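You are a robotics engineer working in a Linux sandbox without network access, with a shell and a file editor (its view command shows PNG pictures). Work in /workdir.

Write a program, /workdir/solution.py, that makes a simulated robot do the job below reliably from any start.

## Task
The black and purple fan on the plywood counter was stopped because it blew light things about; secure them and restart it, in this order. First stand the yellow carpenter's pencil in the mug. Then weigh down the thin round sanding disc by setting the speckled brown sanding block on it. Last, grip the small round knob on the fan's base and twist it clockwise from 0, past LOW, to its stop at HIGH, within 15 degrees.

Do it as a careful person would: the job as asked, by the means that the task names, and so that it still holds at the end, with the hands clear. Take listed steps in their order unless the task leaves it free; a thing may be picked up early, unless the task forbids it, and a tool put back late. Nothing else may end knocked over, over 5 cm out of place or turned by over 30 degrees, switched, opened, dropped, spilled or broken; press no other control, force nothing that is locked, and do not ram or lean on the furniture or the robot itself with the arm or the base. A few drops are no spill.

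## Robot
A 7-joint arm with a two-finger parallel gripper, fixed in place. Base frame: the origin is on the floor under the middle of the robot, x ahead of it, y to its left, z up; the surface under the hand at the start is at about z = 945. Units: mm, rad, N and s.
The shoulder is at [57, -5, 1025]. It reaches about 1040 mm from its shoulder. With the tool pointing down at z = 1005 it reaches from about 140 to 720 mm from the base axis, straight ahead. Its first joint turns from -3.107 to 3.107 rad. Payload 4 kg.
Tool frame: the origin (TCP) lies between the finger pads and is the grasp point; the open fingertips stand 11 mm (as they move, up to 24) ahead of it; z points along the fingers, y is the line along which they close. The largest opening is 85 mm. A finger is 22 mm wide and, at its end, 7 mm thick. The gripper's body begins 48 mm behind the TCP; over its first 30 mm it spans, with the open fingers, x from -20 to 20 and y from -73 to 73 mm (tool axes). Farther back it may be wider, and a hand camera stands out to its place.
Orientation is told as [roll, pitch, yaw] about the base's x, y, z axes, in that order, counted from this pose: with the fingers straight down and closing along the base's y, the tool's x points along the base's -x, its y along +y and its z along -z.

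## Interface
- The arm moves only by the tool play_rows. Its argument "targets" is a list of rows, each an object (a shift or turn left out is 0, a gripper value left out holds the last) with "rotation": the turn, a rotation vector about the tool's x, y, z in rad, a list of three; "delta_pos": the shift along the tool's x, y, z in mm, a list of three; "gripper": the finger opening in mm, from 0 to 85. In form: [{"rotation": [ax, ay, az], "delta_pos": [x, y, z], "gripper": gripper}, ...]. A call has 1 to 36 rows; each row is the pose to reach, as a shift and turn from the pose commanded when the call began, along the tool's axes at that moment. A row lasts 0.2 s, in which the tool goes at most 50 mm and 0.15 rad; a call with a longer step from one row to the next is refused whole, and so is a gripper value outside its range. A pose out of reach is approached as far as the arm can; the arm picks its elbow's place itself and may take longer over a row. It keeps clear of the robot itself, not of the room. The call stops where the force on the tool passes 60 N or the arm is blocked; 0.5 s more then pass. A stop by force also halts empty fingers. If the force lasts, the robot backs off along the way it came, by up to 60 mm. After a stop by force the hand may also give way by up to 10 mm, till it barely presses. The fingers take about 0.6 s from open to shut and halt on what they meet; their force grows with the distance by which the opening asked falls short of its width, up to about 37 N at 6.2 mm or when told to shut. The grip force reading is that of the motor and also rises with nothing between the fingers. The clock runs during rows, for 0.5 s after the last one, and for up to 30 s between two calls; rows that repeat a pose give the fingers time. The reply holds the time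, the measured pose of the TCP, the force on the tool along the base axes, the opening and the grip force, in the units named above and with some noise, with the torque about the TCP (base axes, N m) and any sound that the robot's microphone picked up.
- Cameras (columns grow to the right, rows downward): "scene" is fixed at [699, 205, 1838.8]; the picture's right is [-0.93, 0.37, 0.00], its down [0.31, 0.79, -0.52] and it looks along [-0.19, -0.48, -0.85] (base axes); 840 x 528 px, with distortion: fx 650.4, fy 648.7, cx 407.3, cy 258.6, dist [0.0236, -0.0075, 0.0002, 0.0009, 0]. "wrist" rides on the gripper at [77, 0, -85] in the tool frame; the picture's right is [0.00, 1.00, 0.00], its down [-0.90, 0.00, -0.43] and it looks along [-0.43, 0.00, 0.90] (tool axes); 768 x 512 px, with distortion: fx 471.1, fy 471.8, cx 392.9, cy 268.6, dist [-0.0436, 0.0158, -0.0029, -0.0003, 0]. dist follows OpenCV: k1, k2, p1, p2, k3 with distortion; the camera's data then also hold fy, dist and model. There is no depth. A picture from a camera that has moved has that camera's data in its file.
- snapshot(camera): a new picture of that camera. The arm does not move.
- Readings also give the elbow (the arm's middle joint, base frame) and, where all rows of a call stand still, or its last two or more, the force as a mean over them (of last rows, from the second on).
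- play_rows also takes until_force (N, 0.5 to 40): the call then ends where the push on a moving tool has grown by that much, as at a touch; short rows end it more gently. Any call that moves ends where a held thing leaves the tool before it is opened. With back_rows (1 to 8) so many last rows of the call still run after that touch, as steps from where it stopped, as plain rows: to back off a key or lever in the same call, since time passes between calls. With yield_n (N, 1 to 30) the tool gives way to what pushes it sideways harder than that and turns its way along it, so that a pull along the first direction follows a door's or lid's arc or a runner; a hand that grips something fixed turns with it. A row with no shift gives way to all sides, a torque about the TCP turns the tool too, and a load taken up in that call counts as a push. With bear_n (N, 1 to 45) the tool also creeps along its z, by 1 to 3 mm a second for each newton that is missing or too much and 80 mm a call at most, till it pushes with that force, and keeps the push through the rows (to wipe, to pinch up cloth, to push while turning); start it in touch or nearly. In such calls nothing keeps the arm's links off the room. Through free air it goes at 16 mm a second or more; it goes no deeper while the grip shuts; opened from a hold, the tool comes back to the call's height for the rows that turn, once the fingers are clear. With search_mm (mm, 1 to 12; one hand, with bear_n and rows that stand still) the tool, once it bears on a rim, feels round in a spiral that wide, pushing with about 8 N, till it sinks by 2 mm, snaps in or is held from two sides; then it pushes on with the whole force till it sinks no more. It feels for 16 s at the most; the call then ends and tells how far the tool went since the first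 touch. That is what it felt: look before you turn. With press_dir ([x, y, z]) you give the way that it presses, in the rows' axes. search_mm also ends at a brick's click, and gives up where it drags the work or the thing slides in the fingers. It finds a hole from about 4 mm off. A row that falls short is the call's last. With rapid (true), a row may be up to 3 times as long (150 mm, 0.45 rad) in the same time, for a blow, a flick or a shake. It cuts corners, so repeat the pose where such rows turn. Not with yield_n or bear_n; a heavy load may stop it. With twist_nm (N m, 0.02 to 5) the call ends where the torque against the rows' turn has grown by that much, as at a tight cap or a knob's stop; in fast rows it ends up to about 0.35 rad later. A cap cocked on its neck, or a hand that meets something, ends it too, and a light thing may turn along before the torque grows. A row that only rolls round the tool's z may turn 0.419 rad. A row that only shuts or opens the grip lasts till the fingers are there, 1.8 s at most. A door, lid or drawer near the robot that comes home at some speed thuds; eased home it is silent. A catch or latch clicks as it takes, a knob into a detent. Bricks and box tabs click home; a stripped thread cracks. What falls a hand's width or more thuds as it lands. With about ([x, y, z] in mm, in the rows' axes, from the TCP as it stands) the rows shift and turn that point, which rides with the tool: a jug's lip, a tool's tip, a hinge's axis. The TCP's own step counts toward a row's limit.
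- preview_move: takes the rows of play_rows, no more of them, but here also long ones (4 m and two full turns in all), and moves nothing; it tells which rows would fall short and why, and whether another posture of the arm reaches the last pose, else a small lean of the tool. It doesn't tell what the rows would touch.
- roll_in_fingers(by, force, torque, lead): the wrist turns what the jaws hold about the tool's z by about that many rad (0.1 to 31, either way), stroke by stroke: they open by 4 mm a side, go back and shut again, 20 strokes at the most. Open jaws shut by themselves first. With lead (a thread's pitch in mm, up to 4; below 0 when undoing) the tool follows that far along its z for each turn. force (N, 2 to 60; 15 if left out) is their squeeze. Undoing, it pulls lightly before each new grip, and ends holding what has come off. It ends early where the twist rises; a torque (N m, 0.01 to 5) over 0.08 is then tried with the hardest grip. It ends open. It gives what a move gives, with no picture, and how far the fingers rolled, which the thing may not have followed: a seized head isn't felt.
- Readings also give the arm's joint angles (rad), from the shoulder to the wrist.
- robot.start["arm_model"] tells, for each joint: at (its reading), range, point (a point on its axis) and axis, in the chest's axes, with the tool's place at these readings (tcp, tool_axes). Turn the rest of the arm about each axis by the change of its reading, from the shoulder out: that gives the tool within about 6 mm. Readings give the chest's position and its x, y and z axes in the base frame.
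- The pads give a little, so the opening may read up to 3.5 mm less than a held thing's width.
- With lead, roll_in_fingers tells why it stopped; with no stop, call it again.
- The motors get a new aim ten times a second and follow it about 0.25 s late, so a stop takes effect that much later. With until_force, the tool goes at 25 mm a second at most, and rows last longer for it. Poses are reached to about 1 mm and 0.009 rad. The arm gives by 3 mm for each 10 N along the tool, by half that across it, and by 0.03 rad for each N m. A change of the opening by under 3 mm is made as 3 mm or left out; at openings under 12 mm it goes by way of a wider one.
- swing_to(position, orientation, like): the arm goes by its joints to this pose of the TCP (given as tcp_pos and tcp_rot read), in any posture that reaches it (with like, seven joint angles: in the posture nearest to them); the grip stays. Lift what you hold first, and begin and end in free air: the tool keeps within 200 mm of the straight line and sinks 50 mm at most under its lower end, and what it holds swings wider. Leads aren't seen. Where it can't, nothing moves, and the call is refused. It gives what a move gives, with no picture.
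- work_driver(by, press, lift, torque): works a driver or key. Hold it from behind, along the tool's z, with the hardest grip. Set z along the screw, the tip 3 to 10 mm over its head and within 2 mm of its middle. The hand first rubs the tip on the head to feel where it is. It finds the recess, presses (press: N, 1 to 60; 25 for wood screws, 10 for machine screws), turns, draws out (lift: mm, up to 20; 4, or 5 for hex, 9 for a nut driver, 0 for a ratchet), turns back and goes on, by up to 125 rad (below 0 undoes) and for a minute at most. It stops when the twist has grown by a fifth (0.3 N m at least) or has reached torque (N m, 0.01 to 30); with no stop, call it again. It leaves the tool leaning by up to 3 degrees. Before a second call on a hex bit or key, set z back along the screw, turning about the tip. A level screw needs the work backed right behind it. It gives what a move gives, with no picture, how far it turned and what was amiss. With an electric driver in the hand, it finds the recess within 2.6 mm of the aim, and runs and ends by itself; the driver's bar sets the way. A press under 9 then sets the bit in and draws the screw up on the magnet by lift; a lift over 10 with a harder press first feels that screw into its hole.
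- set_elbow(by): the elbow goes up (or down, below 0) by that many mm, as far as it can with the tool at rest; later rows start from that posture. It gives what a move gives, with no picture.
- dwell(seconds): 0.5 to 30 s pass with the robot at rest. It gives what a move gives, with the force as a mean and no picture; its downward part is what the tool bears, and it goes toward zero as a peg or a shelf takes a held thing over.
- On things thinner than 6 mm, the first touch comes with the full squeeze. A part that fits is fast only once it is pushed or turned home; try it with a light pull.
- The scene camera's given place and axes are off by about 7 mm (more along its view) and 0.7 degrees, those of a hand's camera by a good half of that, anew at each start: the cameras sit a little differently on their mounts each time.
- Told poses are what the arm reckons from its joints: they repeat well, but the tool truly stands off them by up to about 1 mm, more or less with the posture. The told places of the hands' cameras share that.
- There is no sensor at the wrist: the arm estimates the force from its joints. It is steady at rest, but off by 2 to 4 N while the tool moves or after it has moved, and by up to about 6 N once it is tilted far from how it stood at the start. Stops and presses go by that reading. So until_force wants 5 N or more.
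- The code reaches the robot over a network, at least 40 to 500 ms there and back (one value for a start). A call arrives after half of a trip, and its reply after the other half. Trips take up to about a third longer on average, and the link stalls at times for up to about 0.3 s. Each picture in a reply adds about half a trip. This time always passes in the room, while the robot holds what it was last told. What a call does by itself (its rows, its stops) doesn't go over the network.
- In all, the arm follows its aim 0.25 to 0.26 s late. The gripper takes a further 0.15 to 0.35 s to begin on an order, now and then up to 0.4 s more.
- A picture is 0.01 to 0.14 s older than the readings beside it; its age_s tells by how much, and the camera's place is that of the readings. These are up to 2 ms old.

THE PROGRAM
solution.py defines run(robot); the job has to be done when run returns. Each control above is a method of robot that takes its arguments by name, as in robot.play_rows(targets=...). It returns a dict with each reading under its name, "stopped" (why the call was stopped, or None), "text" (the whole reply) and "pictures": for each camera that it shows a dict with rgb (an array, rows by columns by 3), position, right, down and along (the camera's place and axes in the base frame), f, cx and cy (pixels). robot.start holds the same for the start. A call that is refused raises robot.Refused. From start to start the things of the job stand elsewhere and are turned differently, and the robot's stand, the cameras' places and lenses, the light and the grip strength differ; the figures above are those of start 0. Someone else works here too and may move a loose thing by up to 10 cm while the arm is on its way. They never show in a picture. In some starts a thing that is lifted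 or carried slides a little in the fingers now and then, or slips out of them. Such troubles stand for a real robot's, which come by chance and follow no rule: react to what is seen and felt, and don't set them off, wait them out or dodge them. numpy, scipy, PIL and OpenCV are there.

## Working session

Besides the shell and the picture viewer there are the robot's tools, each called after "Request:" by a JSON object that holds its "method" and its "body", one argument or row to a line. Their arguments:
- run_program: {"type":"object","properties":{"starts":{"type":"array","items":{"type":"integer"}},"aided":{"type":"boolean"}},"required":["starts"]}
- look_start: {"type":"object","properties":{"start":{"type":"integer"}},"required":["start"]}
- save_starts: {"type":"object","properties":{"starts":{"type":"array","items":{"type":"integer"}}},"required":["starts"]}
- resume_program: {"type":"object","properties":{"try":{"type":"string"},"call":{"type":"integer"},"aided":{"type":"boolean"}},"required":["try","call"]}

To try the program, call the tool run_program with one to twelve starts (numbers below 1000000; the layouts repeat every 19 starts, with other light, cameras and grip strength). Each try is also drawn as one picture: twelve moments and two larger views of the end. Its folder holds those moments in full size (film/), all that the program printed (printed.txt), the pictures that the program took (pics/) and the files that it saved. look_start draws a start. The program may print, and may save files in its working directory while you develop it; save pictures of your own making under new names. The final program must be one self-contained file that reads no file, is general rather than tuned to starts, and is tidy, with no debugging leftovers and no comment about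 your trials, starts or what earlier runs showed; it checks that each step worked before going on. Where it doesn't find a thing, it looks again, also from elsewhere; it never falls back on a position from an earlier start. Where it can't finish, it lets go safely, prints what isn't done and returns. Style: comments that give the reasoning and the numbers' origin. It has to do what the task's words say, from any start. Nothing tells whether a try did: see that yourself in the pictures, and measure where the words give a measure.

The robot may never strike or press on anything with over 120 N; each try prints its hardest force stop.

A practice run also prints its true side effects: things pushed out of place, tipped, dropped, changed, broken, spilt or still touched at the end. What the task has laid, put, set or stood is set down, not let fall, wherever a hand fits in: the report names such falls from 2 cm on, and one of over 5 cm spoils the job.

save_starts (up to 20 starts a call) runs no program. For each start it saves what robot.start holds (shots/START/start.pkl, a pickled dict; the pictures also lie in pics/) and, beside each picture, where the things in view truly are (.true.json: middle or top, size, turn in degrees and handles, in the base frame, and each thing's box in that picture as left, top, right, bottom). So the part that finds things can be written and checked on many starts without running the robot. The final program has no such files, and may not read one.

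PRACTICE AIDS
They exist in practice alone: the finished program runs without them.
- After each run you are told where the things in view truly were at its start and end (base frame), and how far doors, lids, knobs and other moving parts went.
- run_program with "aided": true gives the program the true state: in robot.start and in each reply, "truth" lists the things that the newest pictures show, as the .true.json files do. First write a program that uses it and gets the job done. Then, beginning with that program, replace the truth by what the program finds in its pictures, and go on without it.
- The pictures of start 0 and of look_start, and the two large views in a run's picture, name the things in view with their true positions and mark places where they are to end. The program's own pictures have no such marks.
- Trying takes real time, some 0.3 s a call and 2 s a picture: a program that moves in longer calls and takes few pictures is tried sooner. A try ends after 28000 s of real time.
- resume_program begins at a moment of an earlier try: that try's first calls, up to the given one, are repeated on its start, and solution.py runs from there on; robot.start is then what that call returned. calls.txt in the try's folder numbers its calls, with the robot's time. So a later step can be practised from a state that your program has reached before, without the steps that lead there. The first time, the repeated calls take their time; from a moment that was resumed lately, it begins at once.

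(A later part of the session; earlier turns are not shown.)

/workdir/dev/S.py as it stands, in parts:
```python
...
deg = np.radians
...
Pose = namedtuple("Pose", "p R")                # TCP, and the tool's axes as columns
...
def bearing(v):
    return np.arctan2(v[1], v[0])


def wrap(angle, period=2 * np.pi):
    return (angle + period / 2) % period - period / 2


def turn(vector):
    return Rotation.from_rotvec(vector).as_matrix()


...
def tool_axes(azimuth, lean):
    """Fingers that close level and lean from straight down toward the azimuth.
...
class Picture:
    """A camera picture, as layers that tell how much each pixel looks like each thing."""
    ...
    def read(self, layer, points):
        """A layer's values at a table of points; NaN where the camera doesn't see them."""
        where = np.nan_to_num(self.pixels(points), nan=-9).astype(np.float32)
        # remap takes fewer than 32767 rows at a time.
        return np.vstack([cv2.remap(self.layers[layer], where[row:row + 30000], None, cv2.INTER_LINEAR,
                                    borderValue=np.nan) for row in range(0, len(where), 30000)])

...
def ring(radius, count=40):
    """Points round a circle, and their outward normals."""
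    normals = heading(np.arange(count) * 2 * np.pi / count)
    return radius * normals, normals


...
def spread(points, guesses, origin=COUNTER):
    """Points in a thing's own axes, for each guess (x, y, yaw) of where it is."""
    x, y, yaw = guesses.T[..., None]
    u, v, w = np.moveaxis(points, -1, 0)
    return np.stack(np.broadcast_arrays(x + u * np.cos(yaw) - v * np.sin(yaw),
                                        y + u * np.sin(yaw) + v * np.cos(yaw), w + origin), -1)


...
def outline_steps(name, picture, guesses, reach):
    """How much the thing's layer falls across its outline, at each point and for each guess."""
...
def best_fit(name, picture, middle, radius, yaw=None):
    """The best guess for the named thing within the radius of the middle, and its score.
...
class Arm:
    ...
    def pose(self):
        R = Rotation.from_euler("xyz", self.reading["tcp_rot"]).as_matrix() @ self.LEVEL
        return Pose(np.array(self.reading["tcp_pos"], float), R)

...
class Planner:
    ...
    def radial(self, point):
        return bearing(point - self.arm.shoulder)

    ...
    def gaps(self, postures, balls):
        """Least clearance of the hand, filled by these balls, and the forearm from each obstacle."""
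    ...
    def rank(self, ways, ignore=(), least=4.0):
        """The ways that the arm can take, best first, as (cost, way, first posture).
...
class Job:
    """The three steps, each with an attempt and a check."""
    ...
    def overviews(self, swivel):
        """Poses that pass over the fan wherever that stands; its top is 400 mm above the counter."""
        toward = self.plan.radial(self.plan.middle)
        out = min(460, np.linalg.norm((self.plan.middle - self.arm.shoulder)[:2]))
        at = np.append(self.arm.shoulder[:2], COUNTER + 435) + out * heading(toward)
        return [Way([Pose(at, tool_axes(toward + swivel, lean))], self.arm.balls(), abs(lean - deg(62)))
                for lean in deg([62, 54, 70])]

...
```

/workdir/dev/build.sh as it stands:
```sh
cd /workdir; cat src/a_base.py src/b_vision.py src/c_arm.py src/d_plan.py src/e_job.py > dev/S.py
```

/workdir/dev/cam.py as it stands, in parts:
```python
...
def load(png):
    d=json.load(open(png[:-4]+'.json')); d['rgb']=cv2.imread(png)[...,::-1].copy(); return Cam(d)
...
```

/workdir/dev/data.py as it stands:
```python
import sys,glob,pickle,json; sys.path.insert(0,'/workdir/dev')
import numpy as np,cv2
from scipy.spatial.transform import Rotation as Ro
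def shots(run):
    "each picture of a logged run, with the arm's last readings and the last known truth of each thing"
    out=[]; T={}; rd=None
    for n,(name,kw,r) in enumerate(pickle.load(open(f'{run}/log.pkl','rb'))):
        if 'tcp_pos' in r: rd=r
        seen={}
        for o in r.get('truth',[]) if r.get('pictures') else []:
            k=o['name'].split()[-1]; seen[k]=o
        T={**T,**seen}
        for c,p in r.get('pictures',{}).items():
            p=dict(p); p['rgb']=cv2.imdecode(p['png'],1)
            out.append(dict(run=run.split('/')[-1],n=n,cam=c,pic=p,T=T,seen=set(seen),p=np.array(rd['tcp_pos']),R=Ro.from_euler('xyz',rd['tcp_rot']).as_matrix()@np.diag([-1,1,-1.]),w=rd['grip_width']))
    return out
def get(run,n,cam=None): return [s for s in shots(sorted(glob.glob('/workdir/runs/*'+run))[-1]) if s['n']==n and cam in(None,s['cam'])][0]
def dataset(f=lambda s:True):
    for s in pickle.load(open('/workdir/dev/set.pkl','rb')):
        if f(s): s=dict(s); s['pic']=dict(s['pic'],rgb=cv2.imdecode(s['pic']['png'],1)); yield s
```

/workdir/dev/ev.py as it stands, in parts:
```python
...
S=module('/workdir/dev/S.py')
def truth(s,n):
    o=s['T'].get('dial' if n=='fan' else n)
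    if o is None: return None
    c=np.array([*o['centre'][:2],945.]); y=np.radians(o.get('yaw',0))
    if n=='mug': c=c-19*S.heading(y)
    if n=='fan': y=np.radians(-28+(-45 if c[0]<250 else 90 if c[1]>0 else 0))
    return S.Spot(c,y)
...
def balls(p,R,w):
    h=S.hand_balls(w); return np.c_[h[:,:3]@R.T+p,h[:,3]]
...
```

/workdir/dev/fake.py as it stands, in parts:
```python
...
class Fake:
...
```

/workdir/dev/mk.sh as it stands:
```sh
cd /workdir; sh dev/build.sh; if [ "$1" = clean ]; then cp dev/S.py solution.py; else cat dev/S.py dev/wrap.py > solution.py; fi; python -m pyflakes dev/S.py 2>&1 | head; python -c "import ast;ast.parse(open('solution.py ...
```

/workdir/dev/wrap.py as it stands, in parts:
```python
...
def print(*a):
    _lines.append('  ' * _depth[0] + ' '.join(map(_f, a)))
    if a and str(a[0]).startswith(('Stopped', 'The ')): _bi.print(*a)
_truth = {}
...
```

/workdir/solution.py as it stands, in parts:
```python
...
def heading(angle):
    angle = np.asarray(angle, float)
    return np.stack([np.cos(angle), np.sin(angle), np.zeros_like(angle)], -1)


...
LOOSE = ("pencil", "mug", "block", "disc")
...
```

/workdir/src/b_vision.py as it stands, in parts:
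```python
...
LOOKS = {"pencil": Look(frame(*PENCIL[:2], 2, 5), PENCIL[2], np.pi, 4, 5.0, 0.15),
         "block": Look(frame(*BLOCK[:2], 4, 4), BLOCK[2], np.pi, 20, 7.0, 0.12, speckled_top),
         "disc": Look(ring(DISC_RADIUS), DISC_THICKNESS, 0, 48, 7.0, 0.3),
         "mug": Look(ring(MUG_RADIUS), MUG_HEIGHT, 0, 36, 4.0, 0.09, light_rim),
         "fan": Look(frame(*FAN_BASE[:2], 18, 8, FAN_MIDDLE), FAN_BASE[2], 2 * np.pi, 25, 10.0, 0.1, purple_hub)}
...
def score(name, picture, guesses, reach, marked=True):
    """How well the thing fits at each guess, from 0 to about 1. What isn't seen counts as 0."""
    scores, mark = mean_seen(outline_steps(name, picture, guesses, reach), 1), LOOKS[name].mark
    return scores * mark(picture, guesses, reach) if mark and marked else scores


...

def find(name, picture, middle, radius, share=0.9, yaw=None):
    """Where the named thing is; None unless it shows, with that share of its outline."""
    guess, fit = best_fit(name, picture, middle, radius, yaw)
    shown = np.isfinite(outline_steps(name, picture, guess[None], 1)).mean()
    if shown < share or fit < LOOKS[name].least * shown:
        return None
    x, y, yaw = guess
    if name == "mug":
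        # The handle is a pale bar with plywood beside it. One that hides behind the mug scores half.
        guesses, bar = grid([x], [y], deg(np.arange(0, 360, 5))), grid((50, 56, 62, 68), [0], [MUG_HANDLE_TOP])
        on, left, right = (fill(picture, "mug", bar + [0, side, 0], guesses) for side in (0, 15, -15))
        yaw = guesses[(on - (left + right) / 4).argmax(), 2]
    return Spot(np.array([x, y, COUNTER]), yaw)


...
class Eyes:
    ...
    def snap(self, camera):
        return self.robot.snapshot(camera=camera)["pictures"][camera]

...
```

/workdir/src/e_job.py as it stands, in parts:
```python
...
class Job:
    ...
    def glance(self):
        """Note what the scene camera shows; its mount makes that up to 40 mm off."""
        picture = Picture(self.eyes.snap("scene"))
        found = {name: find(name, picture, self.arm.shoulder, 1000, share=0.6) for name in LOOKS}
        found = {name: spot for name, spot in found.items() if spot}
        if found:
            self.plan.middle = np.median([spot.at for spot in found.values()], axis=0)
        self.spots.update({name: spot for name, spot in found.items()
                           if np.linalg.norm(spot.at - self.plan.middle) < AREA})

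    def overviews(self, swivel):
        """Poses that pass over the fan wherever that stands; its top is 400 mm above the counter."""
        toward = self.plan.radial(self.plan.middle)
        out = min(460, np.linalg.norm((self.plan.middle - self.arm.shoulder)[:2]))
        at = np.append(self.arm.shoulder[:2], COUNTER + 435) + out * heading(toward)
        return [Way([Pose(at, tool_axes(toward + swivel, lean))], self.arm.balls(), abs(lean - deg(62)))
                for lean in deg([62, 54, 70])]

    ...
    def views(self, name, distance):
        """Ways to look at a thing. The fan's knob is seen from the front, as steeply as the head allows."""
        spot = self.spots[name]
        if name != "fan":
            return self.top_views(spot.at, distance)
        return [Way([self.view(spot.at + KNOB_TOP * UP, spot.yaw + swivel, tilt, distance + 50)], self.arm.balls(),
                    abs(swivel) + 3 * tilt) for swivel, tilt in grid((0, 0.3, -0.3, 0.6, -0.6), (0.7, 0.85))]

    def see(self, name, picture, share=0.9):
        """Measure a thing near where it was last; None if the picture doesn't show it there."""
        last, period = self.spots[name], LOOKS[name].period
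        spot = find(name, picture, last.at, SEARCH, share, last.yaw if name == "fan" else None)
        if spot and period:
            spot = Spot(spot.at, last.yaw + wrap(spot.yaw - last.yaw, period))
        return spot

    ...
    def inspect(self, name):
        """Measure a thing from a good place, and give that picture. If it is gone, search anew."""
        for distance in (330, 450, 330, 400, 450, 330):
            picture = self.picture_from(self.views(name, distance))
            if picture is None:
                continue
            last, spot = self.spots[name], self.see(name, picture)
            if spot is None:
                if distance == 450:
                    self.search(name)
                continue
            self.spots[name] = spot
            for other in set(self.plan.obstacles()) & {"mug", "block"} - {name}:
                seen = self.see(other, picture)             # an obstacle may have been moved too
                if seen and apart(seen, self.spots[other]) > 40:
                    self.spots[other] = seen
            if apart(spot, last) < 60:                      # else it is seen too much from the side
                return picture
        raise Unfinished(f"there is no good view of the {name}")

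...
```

```bash
cd /workdir/dev && cat > g1.py <<'E'
from ev import *
from fake import Fake
leans=[float(a) for a in sys.argv[1:]]
for i in range(19):
    R=Fake(S,i); T={o['name'].split()[-1]:o for o in R.T}; sp={n:truth({'T':T},n) for n in S.LOOKS}
    job=S.Job(R); job.plan.middle=np.median([sp[n].at for n in S.LOOSE],0); job.spots.update({n:sp[n] for n in S.LOOSE})
    d=dict(R.start['pictures']['wrist']); fan=sp['fan']; g=np.array([[*fan.at[:2],fan.yaw]]); row=[]
    P=S.Picture(d)
    for lean in leans:
        r=[]
        for sw in (0,-30,30,-60,60):
            w=job.overviews(np.radians(sw))[0]; pose=S.Pose(w.poses[0].p,S.tool_axes(job.plan.radial(job.plan.middle)+np.radians(sw),np.radians(lean)))
            ok=len(job.plan.rank([w._replace(poses=[pose])],least=35))
            A=pose.R@job.eyes.mount.R; d.update(position=pose.p+pose.R@job.eyes.mount.p,right=A[:,0],down=A[:,1],along=A[:,2])
            P=S.Picture(d,0,balls(pose.p,pose.R,85))
            base=np.isfinite(S.outline_steps('fan',P,g,6)).mean()
            out=S.ring(1,12)[0]@S.turn([0,S.FAN_TILT-np.pi/2,0]).T
            hub=np.isfinite(P.read('light',S.spread(S.FAN_HUB+37*out,g))).mean()
            r.append(f"{base*hub**2*(base>=.75):.1f}"+(' ' if ok else 'x'))
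        row.append(''.join(r))
    print(i,' | '.join(row))
E
python g1.py 62 70
```

```text
0 1.0 1.0 0.0 1.0x0.0  | 0.9 1.0 0.0 1.0x0.0 
1 0.8 1.0 0.0 1.0 0.0  | 0.8 1.0 0.0 0.9 0.0 
2 0.3 1.0 0.0 1.0 0.0  | 0.0 1.0 0.0 1.0 0.0 
3 0.9 1.0 0.0 0.9 0.0x | 0.8 1.0 0.0 0.8 0.0x
4 0.8 1.0 0.0 1.0 0.0  | 0.8 1.0 0.0 1.0 0.0 
5 0.6x0.8 0.0 1.0x0.0x | 0.9x1.0 0.0 1.0x0.0x
6 0.9 1.0 0.0 1.0 0.0x | 0.8 1.0 0.0 0.8 0.0x
7 1.0 1.0 0.0 1.0 0.0  | 1.0 1.0 0.0 1.0 0.0 
8 1.0 1.0 0.0 0.9 0.0  | 0.9x1.0 0.0 0.8 0.0x
9 1.0 1.0 0.0 1.0x0.0x | 0.9 1.0 0.0 0.9x0.0x
10 1.0x0.4 0.0 1.0 0.0x | 1.0x1.0 0.0 1.0x0.0x
11 0.0x1.0 0.0 1.0 0.0  | 0.0x1.0 0.0 1.0 0.0 
12 0.7 1.0 0.0 1.0x0.0  | 0.8 1.0 0.0 1.0x0.0 
13 0.0 1.0 0.0 1.0 0.0  | 0.0 0.9 0.0 1.0 0.0 
14 0.3 0.3 0.0 0.4 0.0  | 0.7 1.0 0.0 1.0 0.0 
15 0.4 1.0 0.0 1.0 0.0  | 0.0 1.0 0.0 1.0 0.0 
16 1.0 1.0 0.0 1.0 0.0x | 0.8 1.0 0.0 0.9 0.0x
17 1.0 1.0 0.0 1.0 0.0  | 0.8 1.0 0.0 1.0 0.0 
18 0.6x0.7 0.0 0.7 0.0  | 0.9x1.0 0.0 1.0x0.0 
```

```bash
cd /workdir/dev && cat > e6.py <<'E'
from ev import *
import os
from multiprocessing import Pool
cv2.setNumThreads(0)
score0=S.score
def one(i):
    st=pickle.load(open(f'/workdir/shots/{i}/start.pkl','rb'))
    T={o['name'].split()[-1]:o for o in json.load(open(f'/workdir/shots/{i}/pics/000_scene.true.json'))['things']}
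    t=truth({'T':T},'fan')
    if t is None: return (0,i,None,None)
    P=S.Picture(st['pictures']['scene'])
    S.score=lambda n,p,g,r,marked=True: score0(n,p,g,r,marked)*(np.abs(S.wrap(g[:,2]-t.yaw))>0.5)
    g,sc=S.best_fit('fan',P,np.array([57,0,0]),1000)
    v=P.place-t.at
    return (round(float(sc),3),i,round(float(np.degrees(S.wrap(g[2]-t.yaw)))),round(float(np.degrees(S.wrap(S.bearing(v)-t.yaw-np.pi)))))
R=Pool(2).map(one,sorted(map(int,os.listdir('/workdir/shots'))))
print(sorted(R,key=lambda x:-x[0])[:12])
print('camera bearing off the front',np.percentile([x[3] for x in R if x[3] is not None],[0,2,5,25,50,75,95,98,100]))
print([x for x in R if x[3] is None or abs(x[3])>75])
E
time python e6.py
```

```text
[(0.217, 2012, 89, -37), (0.211, 36, -47, -46), (0.194, 33, -50, -45), (0.193, 42, -45, -49), (0.191, 1223, -44, -41), (0.184, 13, 50, 50), (0.178, 30, -50, -60), (0.176, 9, -53, -56), (0.176, 55, -48, -48), (0.174, 1204, 37, 20), (0.172, 31, -30, -57), (0.171, 2019, -50, -53)]
camera bearing off the front [-130.    -98.    -94.45  -75.75  -59.      7.     46.15   50.84   68.  ]
[(0.06, 3, -179, -89), (0.102, 8, -180, -90), (0.093, 12, -29, -76), (0.076, 14, 29, -91), (0.105, 16, 36, -83), (0.069, 18, 179, -97), (0.069, 19, 32, -89), (0.109, 21, 29, -90), (0.067, 32, 137, -81), (0.078, 34, 29, -93), (0.063, 39, -31, -80), (0.07, 40, -33, -76), (0.069, 52, 72, -77), (0.092, 53, -179, -98), (0.066, 56, 31, -82), (0.111, 216, 88, -130), (0.109, 1052, -29, -78), (0.084, 1128, -29, -85), (0.062, 1318, -29, -85), (0.086, 2001, -178, -87), (0.056, 2010, 34, -85), (0.079, 2011, -179, -97), (0.032, 2015, 29, -91), (0.149, 2017, 180, -98), (0.134, 2018, 180, -94)]
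real	1m39.806s
user	2m43.953s
sys	0m22.400s
```

```bash
cd /workdir && python - <<'E'
def sub(fn, pairs):
    s=open(fn).read()
    for a,b in pairs:
        assert s.count(a)==1,(fn,a,s.count(a))
        s=s.replace(a,b)
    open(fn,'w').write(s)
sub('src/b_vision.py',[
('''def find(name, picture, middle, radius, share=0.9, yaw=None):
    """Where the named thing is; None unless it shows, with that share of its outline."""
''','''def find(name, picture, middle, radius, share=0.9, yaw=None, margin=1.0):
    """Where the named thing is; None unless that share of its outline shows, at margin times its least score."""
'''),
("fit < LOOKS[name].least * shown:","fit < margin * LOOKS[name].least * shown:"),
])
sub('src/e_job.py',[
('''        """Note what the scene camera shows; its mount makes that up to 40 mm off."""
        picture = Picture(self.eyes.snap("scene"))
        found = {name: find(name, picture, self.arm.shoulder, 1000, share=0.6) for name in LOOKS}
''','''        """Note what the scene camera shows; its mount makes that some 50 mm off at worst.

        It may stand behind the fan, where other purple parts pass weakly for the hub.
        A wrong heading would endanger the hand, so the fan has to score with a wide margin.
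        """
        picture = Picture(self.eyes.snap("scene"))
        found = {name: find(name, picture, self.arm.shoulder, 1000, share=0.6, margin=2.5 if name == "fan" else 1)
                 for name in LOOKS}
'''),
('''        """Poses that pass over the fan wherever that stands; its top is 400 mm above the counter."""
''','''        """Poses that pass over the fan wherever that stands; its top is 400 mm above the counter.

        The more the hand leans, the better the fan's hub shows; past 70 degrees it would hang too low.
        """
'''),
('''self.arm.balls(), abs(lean - deg(62)))
                for lean in deg([62, 54, 70])]''','''self.arm.balls(), 5 * (deg(70) - lean))
                for lean in deg([70, 62, 54])]'''),
('''If it is gone, search anew."""''','''Failing two views, search anew."""'''),
('''            if picture is None:
                continue
            last, spot = self.spots[name], self.see(name, picture)
''','''            last, spot = self.spots[name], picture and self.see(name, picture)
'''),
])
E
cat dev/wrap.py dev/faults.py; sh dev/mk.sh 2>&1 | tail -1
cd dev; cat > g2.py <<'E'
from ev import *
from fake import Fake
for i in range(19):
    R=Fake(S,i); T={o['name'].split()[-1]:o for o in R.T}; sp={n:truth({'T':T},n) for n in S.LOOKS}
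    job=S.Job(R); job.plan.middle=np.median([sp[n].at for n in S.LOOKS],0); job.spots.update(sp); out=[]
    for n,dists in (('fan',(330,450,400)),('mug',(330,450)),('pencil',(330,450)),('block',(330,450)),('disc',(330,450))):
        for d in dists:
            r=job.plan.rank(job.views(n,d),least=35)
            out.append(f"{n[0]}{d}:"+(f"{len(r)}/{job.plan.gaps(r[0][2],r[0][1].balls)['fan']:.0f}" if r else 'NONE'))
    ov=[ (lambda r: round(np.degrees(np.arccos(-r[0][1].poses[0].R[2,2]))) if r else None)(job.plan.rank(job.overviews(np.radians(s)),least=35)) for s in (0,-30,30,-60,60)]
    print(i,*out,ov)
E
python g2.py
```

```text
# ---- development logging
import pickle as _pk, traceback as _tb, builtins as _bi, time as _tm
_inner = run
_lines = []
_depth = [0]
def _f(x):
    if isinstance(x, (np.ndarray, float, np.floating)): return np.array2string(np.asarray(x), precision=2 if np.abs(x).max(initial=0) < 7 else 1, suppress_small=True, max_line_width=200)
    if isinstance(x, Way): return 'Way' + _f(np.array(x.how if x.how is not None else 0.0)) + _f(x.poses[0].p)
    if isinstance(x, Spot): return 'Spot' + _f(np.r_[x.at[:2], np.degrees(x.yaw)])
    if isinstance(x, Hold): return 'Hold' + _f(np.r_[np.degrees(x.angle), x.length])
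    if isinstance(x, tuple): return '(' + ' '.join(map(_f, x)) + ')'
    if isinstance(x, (str, bool, np.bool_, int, type(None))): return str(x)
    return '.'
def print(*a):
    _lines.append('  ' * _depth[0] + ' '.join(map(_f, a)))
    if a and str(a[0]).startswith(('Stopped', 'The ')): _bi.print(*a)
_truth = {}
def _trace(owner, name, head=False):
    f = getattr(owner, name) if owner else globals()[name]
    def g(*a, **k):
        if head: print('>', name, *[x for x in a if isinstance(x, str)]); _depth[0] += 1
        try: r = f(*a, **k)
        except Slipped: print('SLIPPED'); raise
        finally: _depth[0] -= head
        extra = ''
        if name == 'best_fit':
            o = _truth.get('dial' if a[0] == 'fan' else a[0]); r2 = r
            if o:
                c = np.array(o['centre'][:2]) - (19 * heading(deg(o['yaw']))[:2] if a[0] == 'mug' else 0); extra = 'err ' + _f(r[0][:2] - c) + ' true yaw %s z %s' % (o.get('yaw'), o['centre'][2])
            print(' fit', a[0], np.r_[r[0][:2], np.degrees(r[0][2])], float(r[1]), 'shown %.2f' % np.isfinite(outline_steps(a[0], a[1], r[0][None], 1)).mean(), extra)
        elif not head or r is False: print(name, *[x for x in a if isinstance(x, str)], '->', r)
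        return r
    setattr(owner, name, g) if owner else globals().__setitem__(name, g)
for _n in 'search inspect pick_pencil insert_pencil pick_block set_block plan_block turn_knob put_back withdraw'.split(): _trace(Job, _n, True)
for _n in 'is_at close_in block_lies'.split(): _trace(Job, _n)
for _n in 'best_fit find_pointer find_standing_pencil find_held_pencil camera_error'.split(): _trace(None, _n)
_trace(Planner, 'take')
class _Log:
    def __init__(s, robot): s._r = robot; s.start = robot.start; s.Refused = robot.Refused; s.log = [('start', {}, robot.start)]
    def __getattr__(s, name):
        def call(**kw):
            try: r = getattr(s._r, name)(**kw)
            except s._r.Refused as e:
                print('REFUSED', name, str(e)[:60], 'from', np.array([r for _, _, r in s.log if 'joint angles' in r][-1]['joint angles']), 'to', np.array(kw.get('like', 0.)), np.array(kw.get('position', 0.))); raise
            s.log.append((name, kw, r)); n = len(s.log) - 1
            for o in r.get('truth', []) if r.get('pictures') else []: _truth[o['name'].split()[-1]] = o
            extra = [l[:60] for l in r['text'].split('\n') if l.startswith('heard')]
            if name == 'snapshot': print('#', n, kw['camera'])
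            elif r['stopped'] or extra: print('#', n, name, 't', r.get('time'), 'z', r['tcp_pos'][2], str(r['stopped'])[:60], str(extra))
            elif name == 'swing_to': print('#', n, 'swing t', r['time'], np.array(r['joint angles']))
            elif 'gripper' in kw.get('targets', [{}])[0]: print('#', n, 'grip', r['grip_width'], np.array(r['contact_force']))
            return r
        return call
def run(robot):
    w = _Log(robot)
    try: _inner(w)
    except Exception: print(_tb.format_exc()); _bi.print('CRASH', _tb.format_exc()[-300:])
    for name, kw, r in w.log:
        for p in r.get('pictures', {}).values():
            p['png'] = cv2.imencode('.png', p['rgb'])[1]; p['rgb'] = None
    _pk.dump(w.log, open('log.pkl', 'wb')); open('out.txt', 'w').write('\n'.join(_lines) + '\n')

# ---- development fault injection
_fired = set()
def _once(k):
    if k in _fired: return False
    _fired.add(k); return True
_ins = Job.insert_pencil
def _ins2(self):
    if _once('pencil'):
        self.arm.move(raised(self.arm.aim, 70)); load = self.arm.load
        self.arm.grip(30); self.arm.load = load; self.arm.grip(0)
    return _ins(self)
Job.insert_pencil = _ins2
_set = Job.set_block
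def _set2(self, drops):
    if _once('block'):
        self.arm.move(raised(self.arm.aim, 90)); load = self.arm.load
        self.arm.grip(75); self.arm.load = load; self.arm.grip(0); self.arm.grip(0)
    if _once('disc'):
        d = self.spots['disc']; self.spots['disc'] = Spot(d.at + 65 * heading(self.plan.radial(d.at) + 2.0), 0.0)
    return _set(self, drops)
Job.set_block = _set2
_ks = Job.knob_stroke
Job.knob_stroke = lambda self, a, b, lean: _ks(self, a, b, lean)._replace(cost=_ks(self, a, b, lean).cost + 9 * (lean > deg(63)))
1278 dev/S.py
0 f330:6/179 f450:6/290 f400:6/244 m330:13/338 m450:4/360 p330:13/255 p450:6/363 b330:18/372 b450:6/414 d330:12/267 d450:6/339 [70, 70, 70, 62, 70]
1 f330:6/179 f450:5/267 f400:6/222 m330:20/433 m450:7/444 p330:22/268 p450:8/311 b330:21/202 b450:8/246 d330:21/265 d450:9/283 [70, 70, 70, 70, 70]
2 f330:6/179 f450:6/267 f400:6/243 m330:21/540 m450:4/558 p330:22/351 p450:6/388 b330:14/149 b450:7/256 d330:15/307 d450:8/367 [70, 70, 70, 70, 70]
3 f330:5/179 f450:2/230 f400:2/190 m330:21/459 m450:5/471 p330:21/264 p450:6/308 b330:20/213 b450:7/253 d330:10/111 d450:9/165 [70, 70, 70, 70, 62]
4 f330:6/179 f450:6/290 f400:6/244 m330:21/368 m450:7/397 p330:16/260 p450:7/305 b330:14/241 b450:7/331 d330:7/230 d450:5/252 [70, 70, 70, 70, 70]
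5 f330:6/179 f450:6/267 f400:6/244 m330:18/456 m450:5/479 p330:18/439 p450:5/477 b330:13/259 b450:5/363 d330:8/197 d450:6/275 [54, 70, 70, 70, 62]
6 f330:6/179 f450:5/267 f400:6/222 m330:21/465 m450:3/486 p330:20/337 p450:4/374 b330:15/154 b450:6/194 d330:12/100 d450:9/177 [70, 70, 70, 70, 70]
7 f330:6/179 f450:6/290 f400:6/244 m330:18/313 m450:7/355 p330:17/308 p450:7/347 b330:14/320 b450:6/406 d330:7/344 d450:5/363 [70, 70, 70, 70, 62]
8 f330:4/160 f450:2/229 f400:3/222 m330:16/414 m450:4/434 p330:19/312 p450:5/345 b330:17/212 b450:7/253 d330:13/205 d450:5/216 [62, 70, 70, 70, 54]
9 f330:6/179 f450:6/290 f400:6/244 m330:18/313 m450:6/353 p330:15/452 p450:4/491 b330:11/187 b450:6/294 d330:11/262 d450:5/330 [70, 70, 70, 54, 70]
10 f330:6/179 f450:6/290 f400:6/244 m330:17/515 m450:3/554 p330:17/482 p450:5/518 b330:9/228 b450:5/285 d330:4/267 d450:4/304 [54, 70, 70, 70, 54]
11 f330:6/179 f450:5/290 f400:6/243 m330:21/512 m450:5/528 p330:21/327 p450:6/367 b330:21/281 b450:7/311 d330:23/336 d450:8/349 [70, 70, 70, 70, 70]
12 f330:6/179 f450:5/267 f400:6/222 m330:20/364 m450:5/388 p330:19/219 p450:7/262 b330:13/131 b450:5/231 d330:13/219 d450:6/287 [70, 70, 70, 62, 70]
13 f330:5/132 f450:2/230 f400:2/190 m330:22/407 m450:5/418 p330:21/251 p450:5/289 b330:18/179 b450:6/191 d330:10/152 d450:8/191 [70, 70, 70, 70, 70]
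14 f330:8/179 f450:6/290 f400:7/244 m330:9/438 m450:7/466 p330:20/445 p450:7/478 b330:15/323 b450:6/417 d330:8/298 d450:6/327 [70, 70, 70, 70, 70]
15 f330:6/179 f450:3/289 f400:6/222 m330:20/298 m450:7/316 p330:21/301 p450:5/339 b330:21/204 b450:7/245 d330:15/349 d450:7/362 [70, 70, 70, 70, 70]
16 f330:6/179 f450:5/267 f400:6/222 m330:22/464 m450:6/480 p330:19/307 p450:7/349 b330:15/210 b450:5/253 d330:14/225 d450:6/296 [70, 70, 70, 70, 62]
17 f330:6/179 f450:6/267 f400:6/222 m330:20/417 m450:6/442 p330:19/299 p450:6/337 b330:13/151 b450:5/263 d330:11/257 d450:6/319 [70, 70, 70, 70, 62]
18 f330:7/179 f450:6/290 f400:6/244 m330:12/381 m450:4/444 p330:19/389 p450:5/425 b330:18/397 b450:5/431 d330:10/251 d450:6/329 [54, 70, 70, 70, 70]
```

```bash
cd /workdir && cat > dev/faults2.py <<'E'

# ---- development: blind the glance, and only look
_gl = Job.glance
def _gl2(self):
    _gl(self)
    k = LOOSE[int(abs(self.arm.pose.p[1]) * 10) % 4]
    for n in ('fan', k): self.spots.pop(n, None)
    self.plan.middle = np.median([s.at for s in self.spots.values()], axis=0)
    _bi.print('hidden: fan,', k)
Job.glance = _gl2
def _ins(self, is_done, attempt): pass
Job.insist = _ins
_la = Job.look_around
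def _la2(self):
    _la(self)
    out = {}
    for n, s in self.spots.items():
        o = _truth.get('dial' if n == 'fan' else n)
        if o: out[n] = round(float(np.linalg.norm(s.at[:2] - o['centre'][:2] + (19 * heading(deg(o['yaw']))[:2] if n == 'mug' else 0))))
    _bi.print(out, round(float(np.degrees(self.spots['fan'].yaw))))
Job.look_around = _la2
E
sh dev/mk.sh 2>&1 | tail -1; cat dev/faults2.py >> solution.py
```

```text
1278 dev/S.py
```

Request:
{"method": "run_program", "body": {
  "starts": [216,1090,1166,20,14,2,5,10,11,13,15,18],
  "aided": true
}}

```text
start 216: the program ran to its end; ended at 45 s after 16 calls; force stops 0; side effects: none; picture: runs/024_start216/film.png
truly, at the start (base frame, mm): carpenter pencil middle [370.0, 467.0, 948.0], turned -90.0 degrees; mug middle [303.0, 477.0, 992.0], turned -94.0 degrees; sanding block middle [171.0, 586.0, 960.0], turned 89.0 degrees; spare sanding disc middle [35.0, 781.0, 946.0], turned 42.0 degrees; jobsite fan speed dial middle [562.0, 714.0, 995.0], turned to 0.0 degrees (shut 0.0, open 120.0)
truly, at the end (base frame, mm): carpenter pencil middle [370.0, 467.0, 948.0], turned -90.0 degrees; mug middle [303.0, 477.0, 992.0], turned -94.0 degrees; sanding block middle [171.0, 586.0, 960.0], turned 89.0 degrees; spare sanding disc middle [35.0, 781.0, 946.0], turned 42.0 degrees; jobsite fan speed dial middle [562.0, 714.0, 995.0], turned to 0.0 degrees (shut 0.0, open 120.0)
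truly, parts that move: jobsite fan speed dial turns from 0 (shut) to 120 (open) degrees: 0 at the start, 0 to 0 on the way, 0 at the end; jobsite fan rotor turns from 0 (shut) to 360 (open) degrees: 0 at the start, 0 to 0 on the way, 0 at the end; jobsite fan head turns from -20 (shut) to 60 (open) degrees: 27 at the start, 27 to 27 on the way, 27 at the end; jobsite fan battery release catch turns from 0 (shut) to 14 (open) degrees: -0 at the start, -0 to -0 on the way, -0 at the end
hidden: fan, disc
{'pencil': 2, 'block': 1, 'mug': 2, 'fan': 2, 'disc': 2} 63

start 1090: the program ran to its end; ended at 34 s after 10 calls; force stops 0; side effects: none; picture: runs/024_start1090/film.png
truly, at the start (base frame, mm): carpenter pencil middle [370.0, 467.0, 948.0], turned -90.0 degrees; mug middle [303.0, 477.0, 992.0], turned -94.0 degrees; sanding block middle [171.0, 586.0, 960.0], turned 89.0 degrees; spare sanding disc middle [35.0, 781.0, 946.0], turned 42.0 degrees; jobsite fan speed dial middle [562.0, 714.0, 995.0], turned to 0.0 degrees (shut 0.0, open 120.0)
truly, at the end (base frame, mm): carpenter pencil middle [370.0, 467.0, 948.0], turned -90.0 degrees; mug middle [303.0, 477.0, 992.0], turned -94.0 degrees; sanding block middle [171.0, 586.0, 960.0], turned 89.0 degrees; spare sanding disc middle [35.0, 781.0, 946.0], turned 42.0 degrees; jobsite fan speed dial middle [562.0, 714.0, 995.0], turned to 0.0 degrees (shut 0.0, open 120.0)
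truly, parts that move: jobsite fan speed dial turns from 0 (shut) to 120 (open) degrees: 0 at the start, 0 to 0 on the way, 0 at the end; jobsite fan rotor turns from 0 (shut) to 360 (open) degrees: 0 at the start, 0 to 0 on the way, 0 at the end; jobsite fan head turns from -20 (shut) to 60 (open) degrees: 27 at the start, 27 to 27 on the way, 27 at the end
hidden: fan, block
{'pencil': 28, 'disc': 29, 'mug': 28, 'fan': 1, 'block': 1} 63

start 1166: the program ran to its end; ended at 30 s after 10 calls; force stops 0; side effects: none; picture: runs/024_start1166/film.png
truly, at the start (base frame, mm): carpenter pencil middle [370.0, 467.0, 948.0], turned -90.0 degrees; mug middle [303.0, 477.0, 992.0], turned -94.0 degrees; sanding block middle [171.0, 586.0, 960.0], turned 89.0 degrees; spare sanding disc middle [35.0, 781.0, 946.0], turned 42.0 degrees; jobsite fan speed dial middle [562.0, 714.0, 995.0], turned to 0.0 degrees (shut 0.0, open 120.0)
truly, at the end (base frame, mm): carpenter pencil middle [370.0, 467.0, 948.0], turned -90.0 degrees; mug middle [303.0, 477.0, 992.0], turned -94.0 degrees; sanding block middle [171.0, 586.0, 960.0], turned 89.0 degrees; spare sanding disc middle [35.0, 781.0, 946.0], turned 42.0 degrees; jobsite fan speed dial middle [562.0, 714.0, 995.0], turned to 0.0 degrees (shut 0.0, open 120.0)
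truly, parts that move: jobsite fan speed dial turns from 0 (shut) to 120 (open) degrees: 0 at the start, 0 to 0 on the way, 0 at the end; jobsite fan head turns from -20 (shut) to 60 (open) degrees: 27 at the start, 27 to 27 on the way, 27 at the end; jobsite fan rotor turns from 0 (shut) to 360 (open) degrees: 0 at the start, 0 to 0 on the way, 0 at the end
hidden: fan, disc
{'pencil': 24, 'block': 3, 'mug': 24, 'fan': 1, 'disc': 5} 63

start 20: the program ran to its end; ended at 44 s after 13 calls; force stops 0; side effects: none; picture: runs/024_start20/film.png
truly, at the start (base frame, mm): carpenter pencil middle [441.0, -262.0, 948.0], turned -86.0 degrees; mug middle [520.0, 58.0, 992.0], turned -60.0 degrees; sanding block middle [515.0, -274.0, 960.0], turned -94.0 degrees; spare sanding disc middle [550.0, -139.0, 946.0], turned 177.0 degrees; jobsite fan speed dial middle [601.0, -512.0, 995.0], turned to 0.0 degrees (shut 0.0, open 120.0)
truly, at the end (base frame, mm): carpenter pencil middle [441.0, -262.0, 948.0], turned -86.0 degrees; mug middle [520.0, 58.0, 992.0], turned -60.0 degrees; sanding block middle [515.0, -274.0, 960.0], turned -94.0 degrees; spare sanding disc middle [550.0, -139.0, 946.0], turned 177.0 degrees; jobsite fan speed dial middle [601.0, -512.0, 995.0], turned to 0.0 degrees (shut 0.0, open 120.0)
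truly, parts that move: jobsite fan speed dial turns from 0 (shut) to 120 (open) degrees: 0 at the start, 0 to 0 on the way, 0 at the end; jobsite fan head turns from -20 (shut) to 60 (open) degrees: 27 at the start, 27 to 27 on the way, 27 at the end; jobsite fan rotor turns from 0 (shut) to 360 (open) degrees: 0 at the start, 0 to 0 on the way, 0 at the end
hidden: fan, block
{'pencil': 15, 'disc': 15, 'mug': 15, 'fan': 1, 'block': 0} 333

start 14: the program ran to its end; ended at 44 s after 13 calls; force stops 0; side effects: none; picture: runs/024_start14/film.png
truly, at the start (base frame, mm): carpenter pencil middle [427.0, -306.0, 948.0], turned -62.0 degrees; mug middle [767.0, 79.0, 992.0], turned 109.0 degrees; sanding block middle [677.0, -150.0, 960.0], turned -8.0 degrees; spare sanding disc middle [864.0, -76.0, 946.0], turned 167.0 degrees; jobsite fan speed dial middle [838.0, -512.0, 995.0], turned to 0.0 degrees (shut 0.0, open 120.0)
truly, at the end (base frame, mm): carpenter pencil middle [427.0, -306.0, 948.0], turned -62.0 degrees; mug middle [767.0, 79.0, 992.0], turned 109.0 degrees; sanding block middle [677.0, -150.0, 960.0], turned -8.0 degrees; spare sanding disc middle [864.0, -76.0, 946.0], turned 167.0 degrees; jobsite fan speed dial middle [838.0, -512.0, 995.0], turned to 0.0 degrees (shut 0.0, open 120.0)
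truly, parts that move: jobsite fan speed dial turns from 0 (shut) to 120 (open) degrees: 0 at the start, 0 to 0 on the way, 0 at the end; jobsite fan rotor turns from 0 (shut) to 360 (open) degrees: 0 at the start, 0 to 0 on the way, 0 at the end; jobsite fan head turns from -20 (shut) to 60 (open) degrees: 27 at the start, 27 to 27 on the way, 27 at the end; jobsite fan battery release catch turns from 0 (shut) to 14 (open) degrees: -0 at the start, -0 to -0 on the way, -0 at the end
hidden: fan, block
{'pencil': 47, 'disc': 31, 'mug': 29, 'fan': 1, 'block': 1} 332

start 2: the program ran to its end; ended at 40 s after 18 calls; force stops 0; side effects: none; picture: runs/024_start2/film.png
truly, at the start (base frame, mm): carpenter pencil middle [387.0, -260.0, 948.0], turned 110.0 degrees; mug middle [396.0, 113.0, 992.0], turned -151.0 degrees; sanding block middle [640.0, -267.0, 960.0], turned 103.0 degrees; spare sanding disc middle [662.0, -33.0, 946.0], turned 98.0 degrees; jobsite fan speed dial middle [654.0, -512.0, 995.0], turned to 0.0 degrees (shut 0.0, open 120.0)
truly, at the end (base frame, mm): carpenter pencil middle [387.0, -260.0, 948.0], turned 110.0 degrees; mug middle [396.0, 113.0, 992.0], turned -151.0 degrees; sanding block middle [640.0, -267.0, 960.0], turned 103.0 degrees; spare sanding disc middle [662.0, -33.0, 946.0], turned 98.0 degrees; jobsite fan speed dial middle [654.0, -512.0, 995.0], turned to 0.0 degrees (shut 0.0, open 120.0)
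truly, parts that move: jobsite fan speed dial turns from 0 (shut) to 120 (open) degrees: 0 at the start, 0 to 0 on the way, 0 at the end; jobsite fan rotor turns from 0 (shut) to 360 (open) degrees: 0 at the start, 0 to 0 on the way, 0 at the end; jobsite fan head turns from -20 (shut) to 60 (open) degrees: 27 at the start, 27 to 27 on the way, 27 at the end; jobsite fan battery release catch turns from 0 (shut) to 14 (open) degrees: -0 at the start, -0 to -0 on the way, -0 at the end
hidden: fan, mug
Stopped: the mug could not be found. Not done: stand the pencil in the mug; set the block on the disc; turn the knob to HIGH.

start 5: the program ran to its end; ended at 41 s after 14 calls; force stops 0; side effects: none; picture: runs/024_start5/film.png
truly, at the start (base frame, mm): carpenter pencil middle [177.0, -393.0, 948.0], turned 54.0 degrees; mug middle [376.0, -374.0, 992.0], turned -67.0 degrees; sanding block middle [271.0, -572.0, 960.0], turned -63.0 degrees; spare sanding disc middle [472.0, -706.0, 946.0], turned 65.0 degrees; jobsite fan speed dial middle [143.0, -867.0, 995.0], turned to 0.0 degrees (shut 0.0, open 120.0)
truly, at the end (base frame, mm): carpenter pencil middle [177.0, -393.0, 948.0], turned 54.0 degrees; mug middle [376.0, -374.0, 992.0], turned -67.0 degrees; sanding block middle [271.0, -572.0, 960.0], turned -63.0 degrees; spare sanding disc middle [472.0, -706.0, 946.0], turned 65.0 degrees; jobsite fan speed dial middle [143.0, -867.0, 995.0], turned to 0.0 degrees (shut 0.0, open 120.0)
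truly, parts that move: jobsite fan speed dial turns from 0 (shut) to 120 (open) degrees: 0 at the start, 0 to 0 on the way, 0 at the end; jobsite fan rotor turns from 0 (shut) to 360 (open) degrees: 0 at the start, 0 to 0 on the way, 0 at the end; jobsite fan head turns from -20 (shut) to 60 (open) degrees: 27 at the start, 27 to 27 on the way, 27 at the end; jobsite fan battery release catch turns from 0 (shut) to 14 (open) degrees: -0 at the start, -0 to -0 on the way, -0 at the end
hidden: fan, mug
{'pencil': 21, 'block': 3, 'disc': 23, 'fan': 4, 'mug': 4} 290

start 10: the program ran to its end; ended at 53 s after 19 calls; force stops 0; side effects: none; picture: runs/024_start10/film.png
truly, at the start (base frame, mm): carpenter pencil middle [210.0, -398.0, 948.0], turned -124.0 degrees; mug middle [322.0, -301.0, 992.0], turned -46.0 degrees; sanding block middle [356.0, -697.0, 960.0], turned -31.0 degrees; spare sanding disc middle [588.0, -721.0, 946.0], turned 104.0 degrees; jobsite fan speed dial middle [192.0, -916.0, 995.0], turned to 0.0 degrees (shut 0.0, open 120.0)
truly, at the end (base frame, mm): carpenter pencil middle [210.0, -398.0, 948.0], turned -124.0 degrees; mug middle [322.0, -301.0, 992.0], turned -46.0 degrees; sanding block middle [356.0, -697.0, 960.0], turned -31.0 degrees; spare sanding disc middle [588.0, -721.0, 946.0], turned 104.0 degrees; jobsite fan speed dial middle [192.0, -916.0, 995.0], turned to 0.0 degrees (shut 0.0, open 120.0)
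truly, parts that move: jobsite fan speed dial turns from 0 (shut) to 120 (open) degrees: 0 at the start, 0 to 0 on the way, 0 at the end; jobsite fan rotor turns from 0 (shut) to 360 (open) degrees: 0 at the start, 0 to 0 on the way, 0 at the end; jobsite fan head turns from -20 (shut) to 60 (open) degrees: 27 at the start, 27 to 27 on the way, 27 at the end
hidden: fan, pencil
{'block': 3, 'disc': 8, 'mug': 9, 'fan': 3, 'pencil': 5} 288

start 11: the program ran to its end; ended at 58 s after 14 calls; force stops 0; side effects: none; picture: runs/024_start11/film.png
truly, at the start (base frame, mm): carpenter pencil middle [392.0, -247.0, 948.0], turned 69.0 degrees; mug middle [432.0, 107.0, 992.0], turned -6.0 degrees; sanding block middle [506.0, -174.0, 960.0], turned 26.0 degrees; spare sanding disc middle [582.0, -26.0, 946.0], turned 173.0 degrees; jobsite fan speed dial middle [620.0, -512.0, 995.0], turned to 0.0 degrees (shut 0.0, open 120.0)
truly, at the end (base frame, mm): carpenter pencil middle [392.0, -247.0, 948.0], turned 69.0 degrees; mug middle [432.0, 107.0, 992.0], turned -6.0 degrees; sanding block middle [506.0, -174.0, 960.0], turned 26.0 degrees; spare sanding disc middle [582.0, -26.0, 946.0], turned 173.0 degrees; jobsite fan speed dial middle [620.0, -512.0, 995.0], turned to 0.0 degrees (shut 0.0, open 120.0)
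truly, parts that move: jobsite fan speed dial turns from 0 (shut) to 120 (open) degrees: 0 at the start, 0 to 0 on the way, 0 at the end; jobsite fan rotor turns from 0 (shut) to 360 (open) degrees: 0 at the start, 0 to 0 on the way, 0 at the end; jobsite fan head turns from -20 (shut) to 60 (open) degrees: 27 at the start, 27 to 27 on the way, 27 at the end
hidden: fan, disc
{'pencil': 7, 'block': 1, 'mug': 5, 'fan': 2, 'disc': 4} 332

start 13: the program ran to its end; ended at 47 s after 13 calls; force stops 0; side effects: none; picture: runs/024_start13/film.png
truly, at the start (base frame, mm): carpenter pencil middle [372.0, -313.0, 948.0], turned -119.0 degrees; mug middle [496.0, 40.0, 992.0], turned -65.0 degrees; sanding block middle [599.0, -186.0, 960.0], turned -64.0 degrees; spare sanding disc middle [753.0, -167.0, 946.0], turned 38.0 degrees; jobsite fan speed dial middle [552.0, -512.0, 995.0], turned to 0.0 degrees (shut 0.0, open 120.0)
truly, at the end (base frame, mm): carpenter pencil middle [372.0, -313.0, 948.0], turned -119.0 degrees; mug middle [496.0, 40.0, 992.0], turned -65.0 degrees; sanding block middle [599.0, -186.0, 960.0], turned -64.0 degrees; spare sanding disc middle [753.0, -167.0, 946.0], turned 38.0 degrees; jobsite fan speed dial middle [552.0, -512.0, 995.0], turned to 0.0 degrees (shut 0.0, open 120.0); jobsite fan rotor middle [603.0, -539.0, 1201.0], turned to 0.0 degrees (shut 0.0, open 360.0); jobsite fan head middle [610.0, -543.0, 1197.0], turned to 27.0 degrees (shut -20.0, open 60.0)
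truly, parts that move: jobsite fan speed dial turns from 0 (shut) to 120 (open) degrees: 0 at the start, 0 to 0 on the way, 0 at the end; jobsite fan rotor turns from 0 (shut) to 360 (open) degrees: 0 at the start, 0 to 0 on the way, 0 at the end; jobsite fan head turns from -20 (shut) to 60 (open) degrees: 27 at the start, 27 to 27 on the way, 27 at the end; jobsite fan battery release catch turns from 0 (shut) to 14 (open) degrees: -0 at the start, -0 to -0 on the way, -0 at the end
hidden: fan, block
{'pencil': 5, 'disc': 9, 'mug': 6, 'fan': 4, 'block': 1} 334

start 15: the program ran to its end; ended at 62 s after 23 calls; force stops 0; side effects: none; picture: runs/024_start15/film.png
truly, at the start (base frame, mm): carpenter pencil middle [352.0, -306.0, 948.0], turned 59.0 degrees; mug middle [534.0, -119.0, 992.0], turned -78.0 degrees; sanding block middle [519.0, -255.0, 960.0], turned -79.0 degrees; spare sanding disc middle [626.0, 31.0, 946.0], turned 177.0 degrees; jobsite fan speed dial middle [594.0, -512.0, 995.0], turned to 0.0 degrees (shut 0.0, open 120.0)
truly, at the end (base frame, mm): carpenter pencil middle [352.0, -306.0, 948.0], turned 59.0 degrees; mug middle [534.0, -119.0, 992.0], turned -78.0 degrees; sanding block middle [519.0, -255.0, 960.0], turned -79.0 degrees; spare sanding disc middle [626.0, 31.0, 946.0], turned 177.0 degrees; jobsite fan speed dial middle [594.0, -512.0, 995.0], turned to 0.0 degrees (shut 0.0, open 120.0)
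truly, parts that move: jobsite fan speed dial turns from 0 (shut) to 120 (open) degrees: 0 at the start, 0 to 0 on the way, 0 at the end; jobsite fan rotor turns from 0 (shut) to 360 (open) degrees: 0 at the start, 0 to 0 on the way, 0 at the end; jobsite fan head turns from -20 (shut) to 60 (open) degrees: 27 at the start, 27 to 27 on the way, 27 at the end
hidden: fan, pencil
{'block': 13, 'disc': 18, 'fan': 20, 'pencil': 14, 'mug': 13} 333

start 18: the program ran to its end; ended at 41 s after 13 calls; force stops 0; side effects: none; picture: runs/024_start18/film.png
truly, at the start (base frame, mm): carpenter pencil middle [35.0, -489.0, 948.0], turned -52.0 degrees; mug middle [500.0, -452.0, 992.0], turned 49.0 degrees; sanding block middle [224.0, -446.0, 960.0], turned 47.0 degrees; spare sanding disc middle [424.0, -600.0, 946.0], turned 149.0 degrees; jobsite fan speed dial middle [156.0, -880.0, 995.0], turned to 0.0 degrees (shut 0.0, open 120.0)
truly, at the end (base frame, mm): carpenter pencil middle [35.0, -489.0, 948.0], turned -52.0 degrees; mug middle [500.0, -452.0, 992.0], turned 49.0 degrees; sanding block middle [224.0, -446.0, 960.0], turned 47.0 degrees; spare sanding disc middle [424.0, -600.0, 946.0], turned 149.0 degrees; jobsite fan speed dial middle [156.0, -880.0, 995.0], turned to 0.0 degrees (shut 0.0, open 120.0)
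truly, parts that move: jobsite fan speed dial turns from 0 (shut) to 120 (open) degrees: 0 at the start, 0 to 0 on the way, 0 at the end; jobsite fan rotor turns from 0 (shut) to 360 (open) degrees: 0 at the start, 0 to 0 on the way, 0 at the end; jobsite fan head turns from -20 (shut) to 60 (open) degrees: 27 at the start, 27 to 27 on the way, 27 at the end; jobsite fan battery release catch turns from 0 (shut) to 14 (open) degrees: -0 at the start, -0 to -0 on the way, -0 at the end
hidden: fan, block
{'pencil': 20, 'disc': 15, 'mug': 15, 'fan': 1, 'block': 3} 288
```

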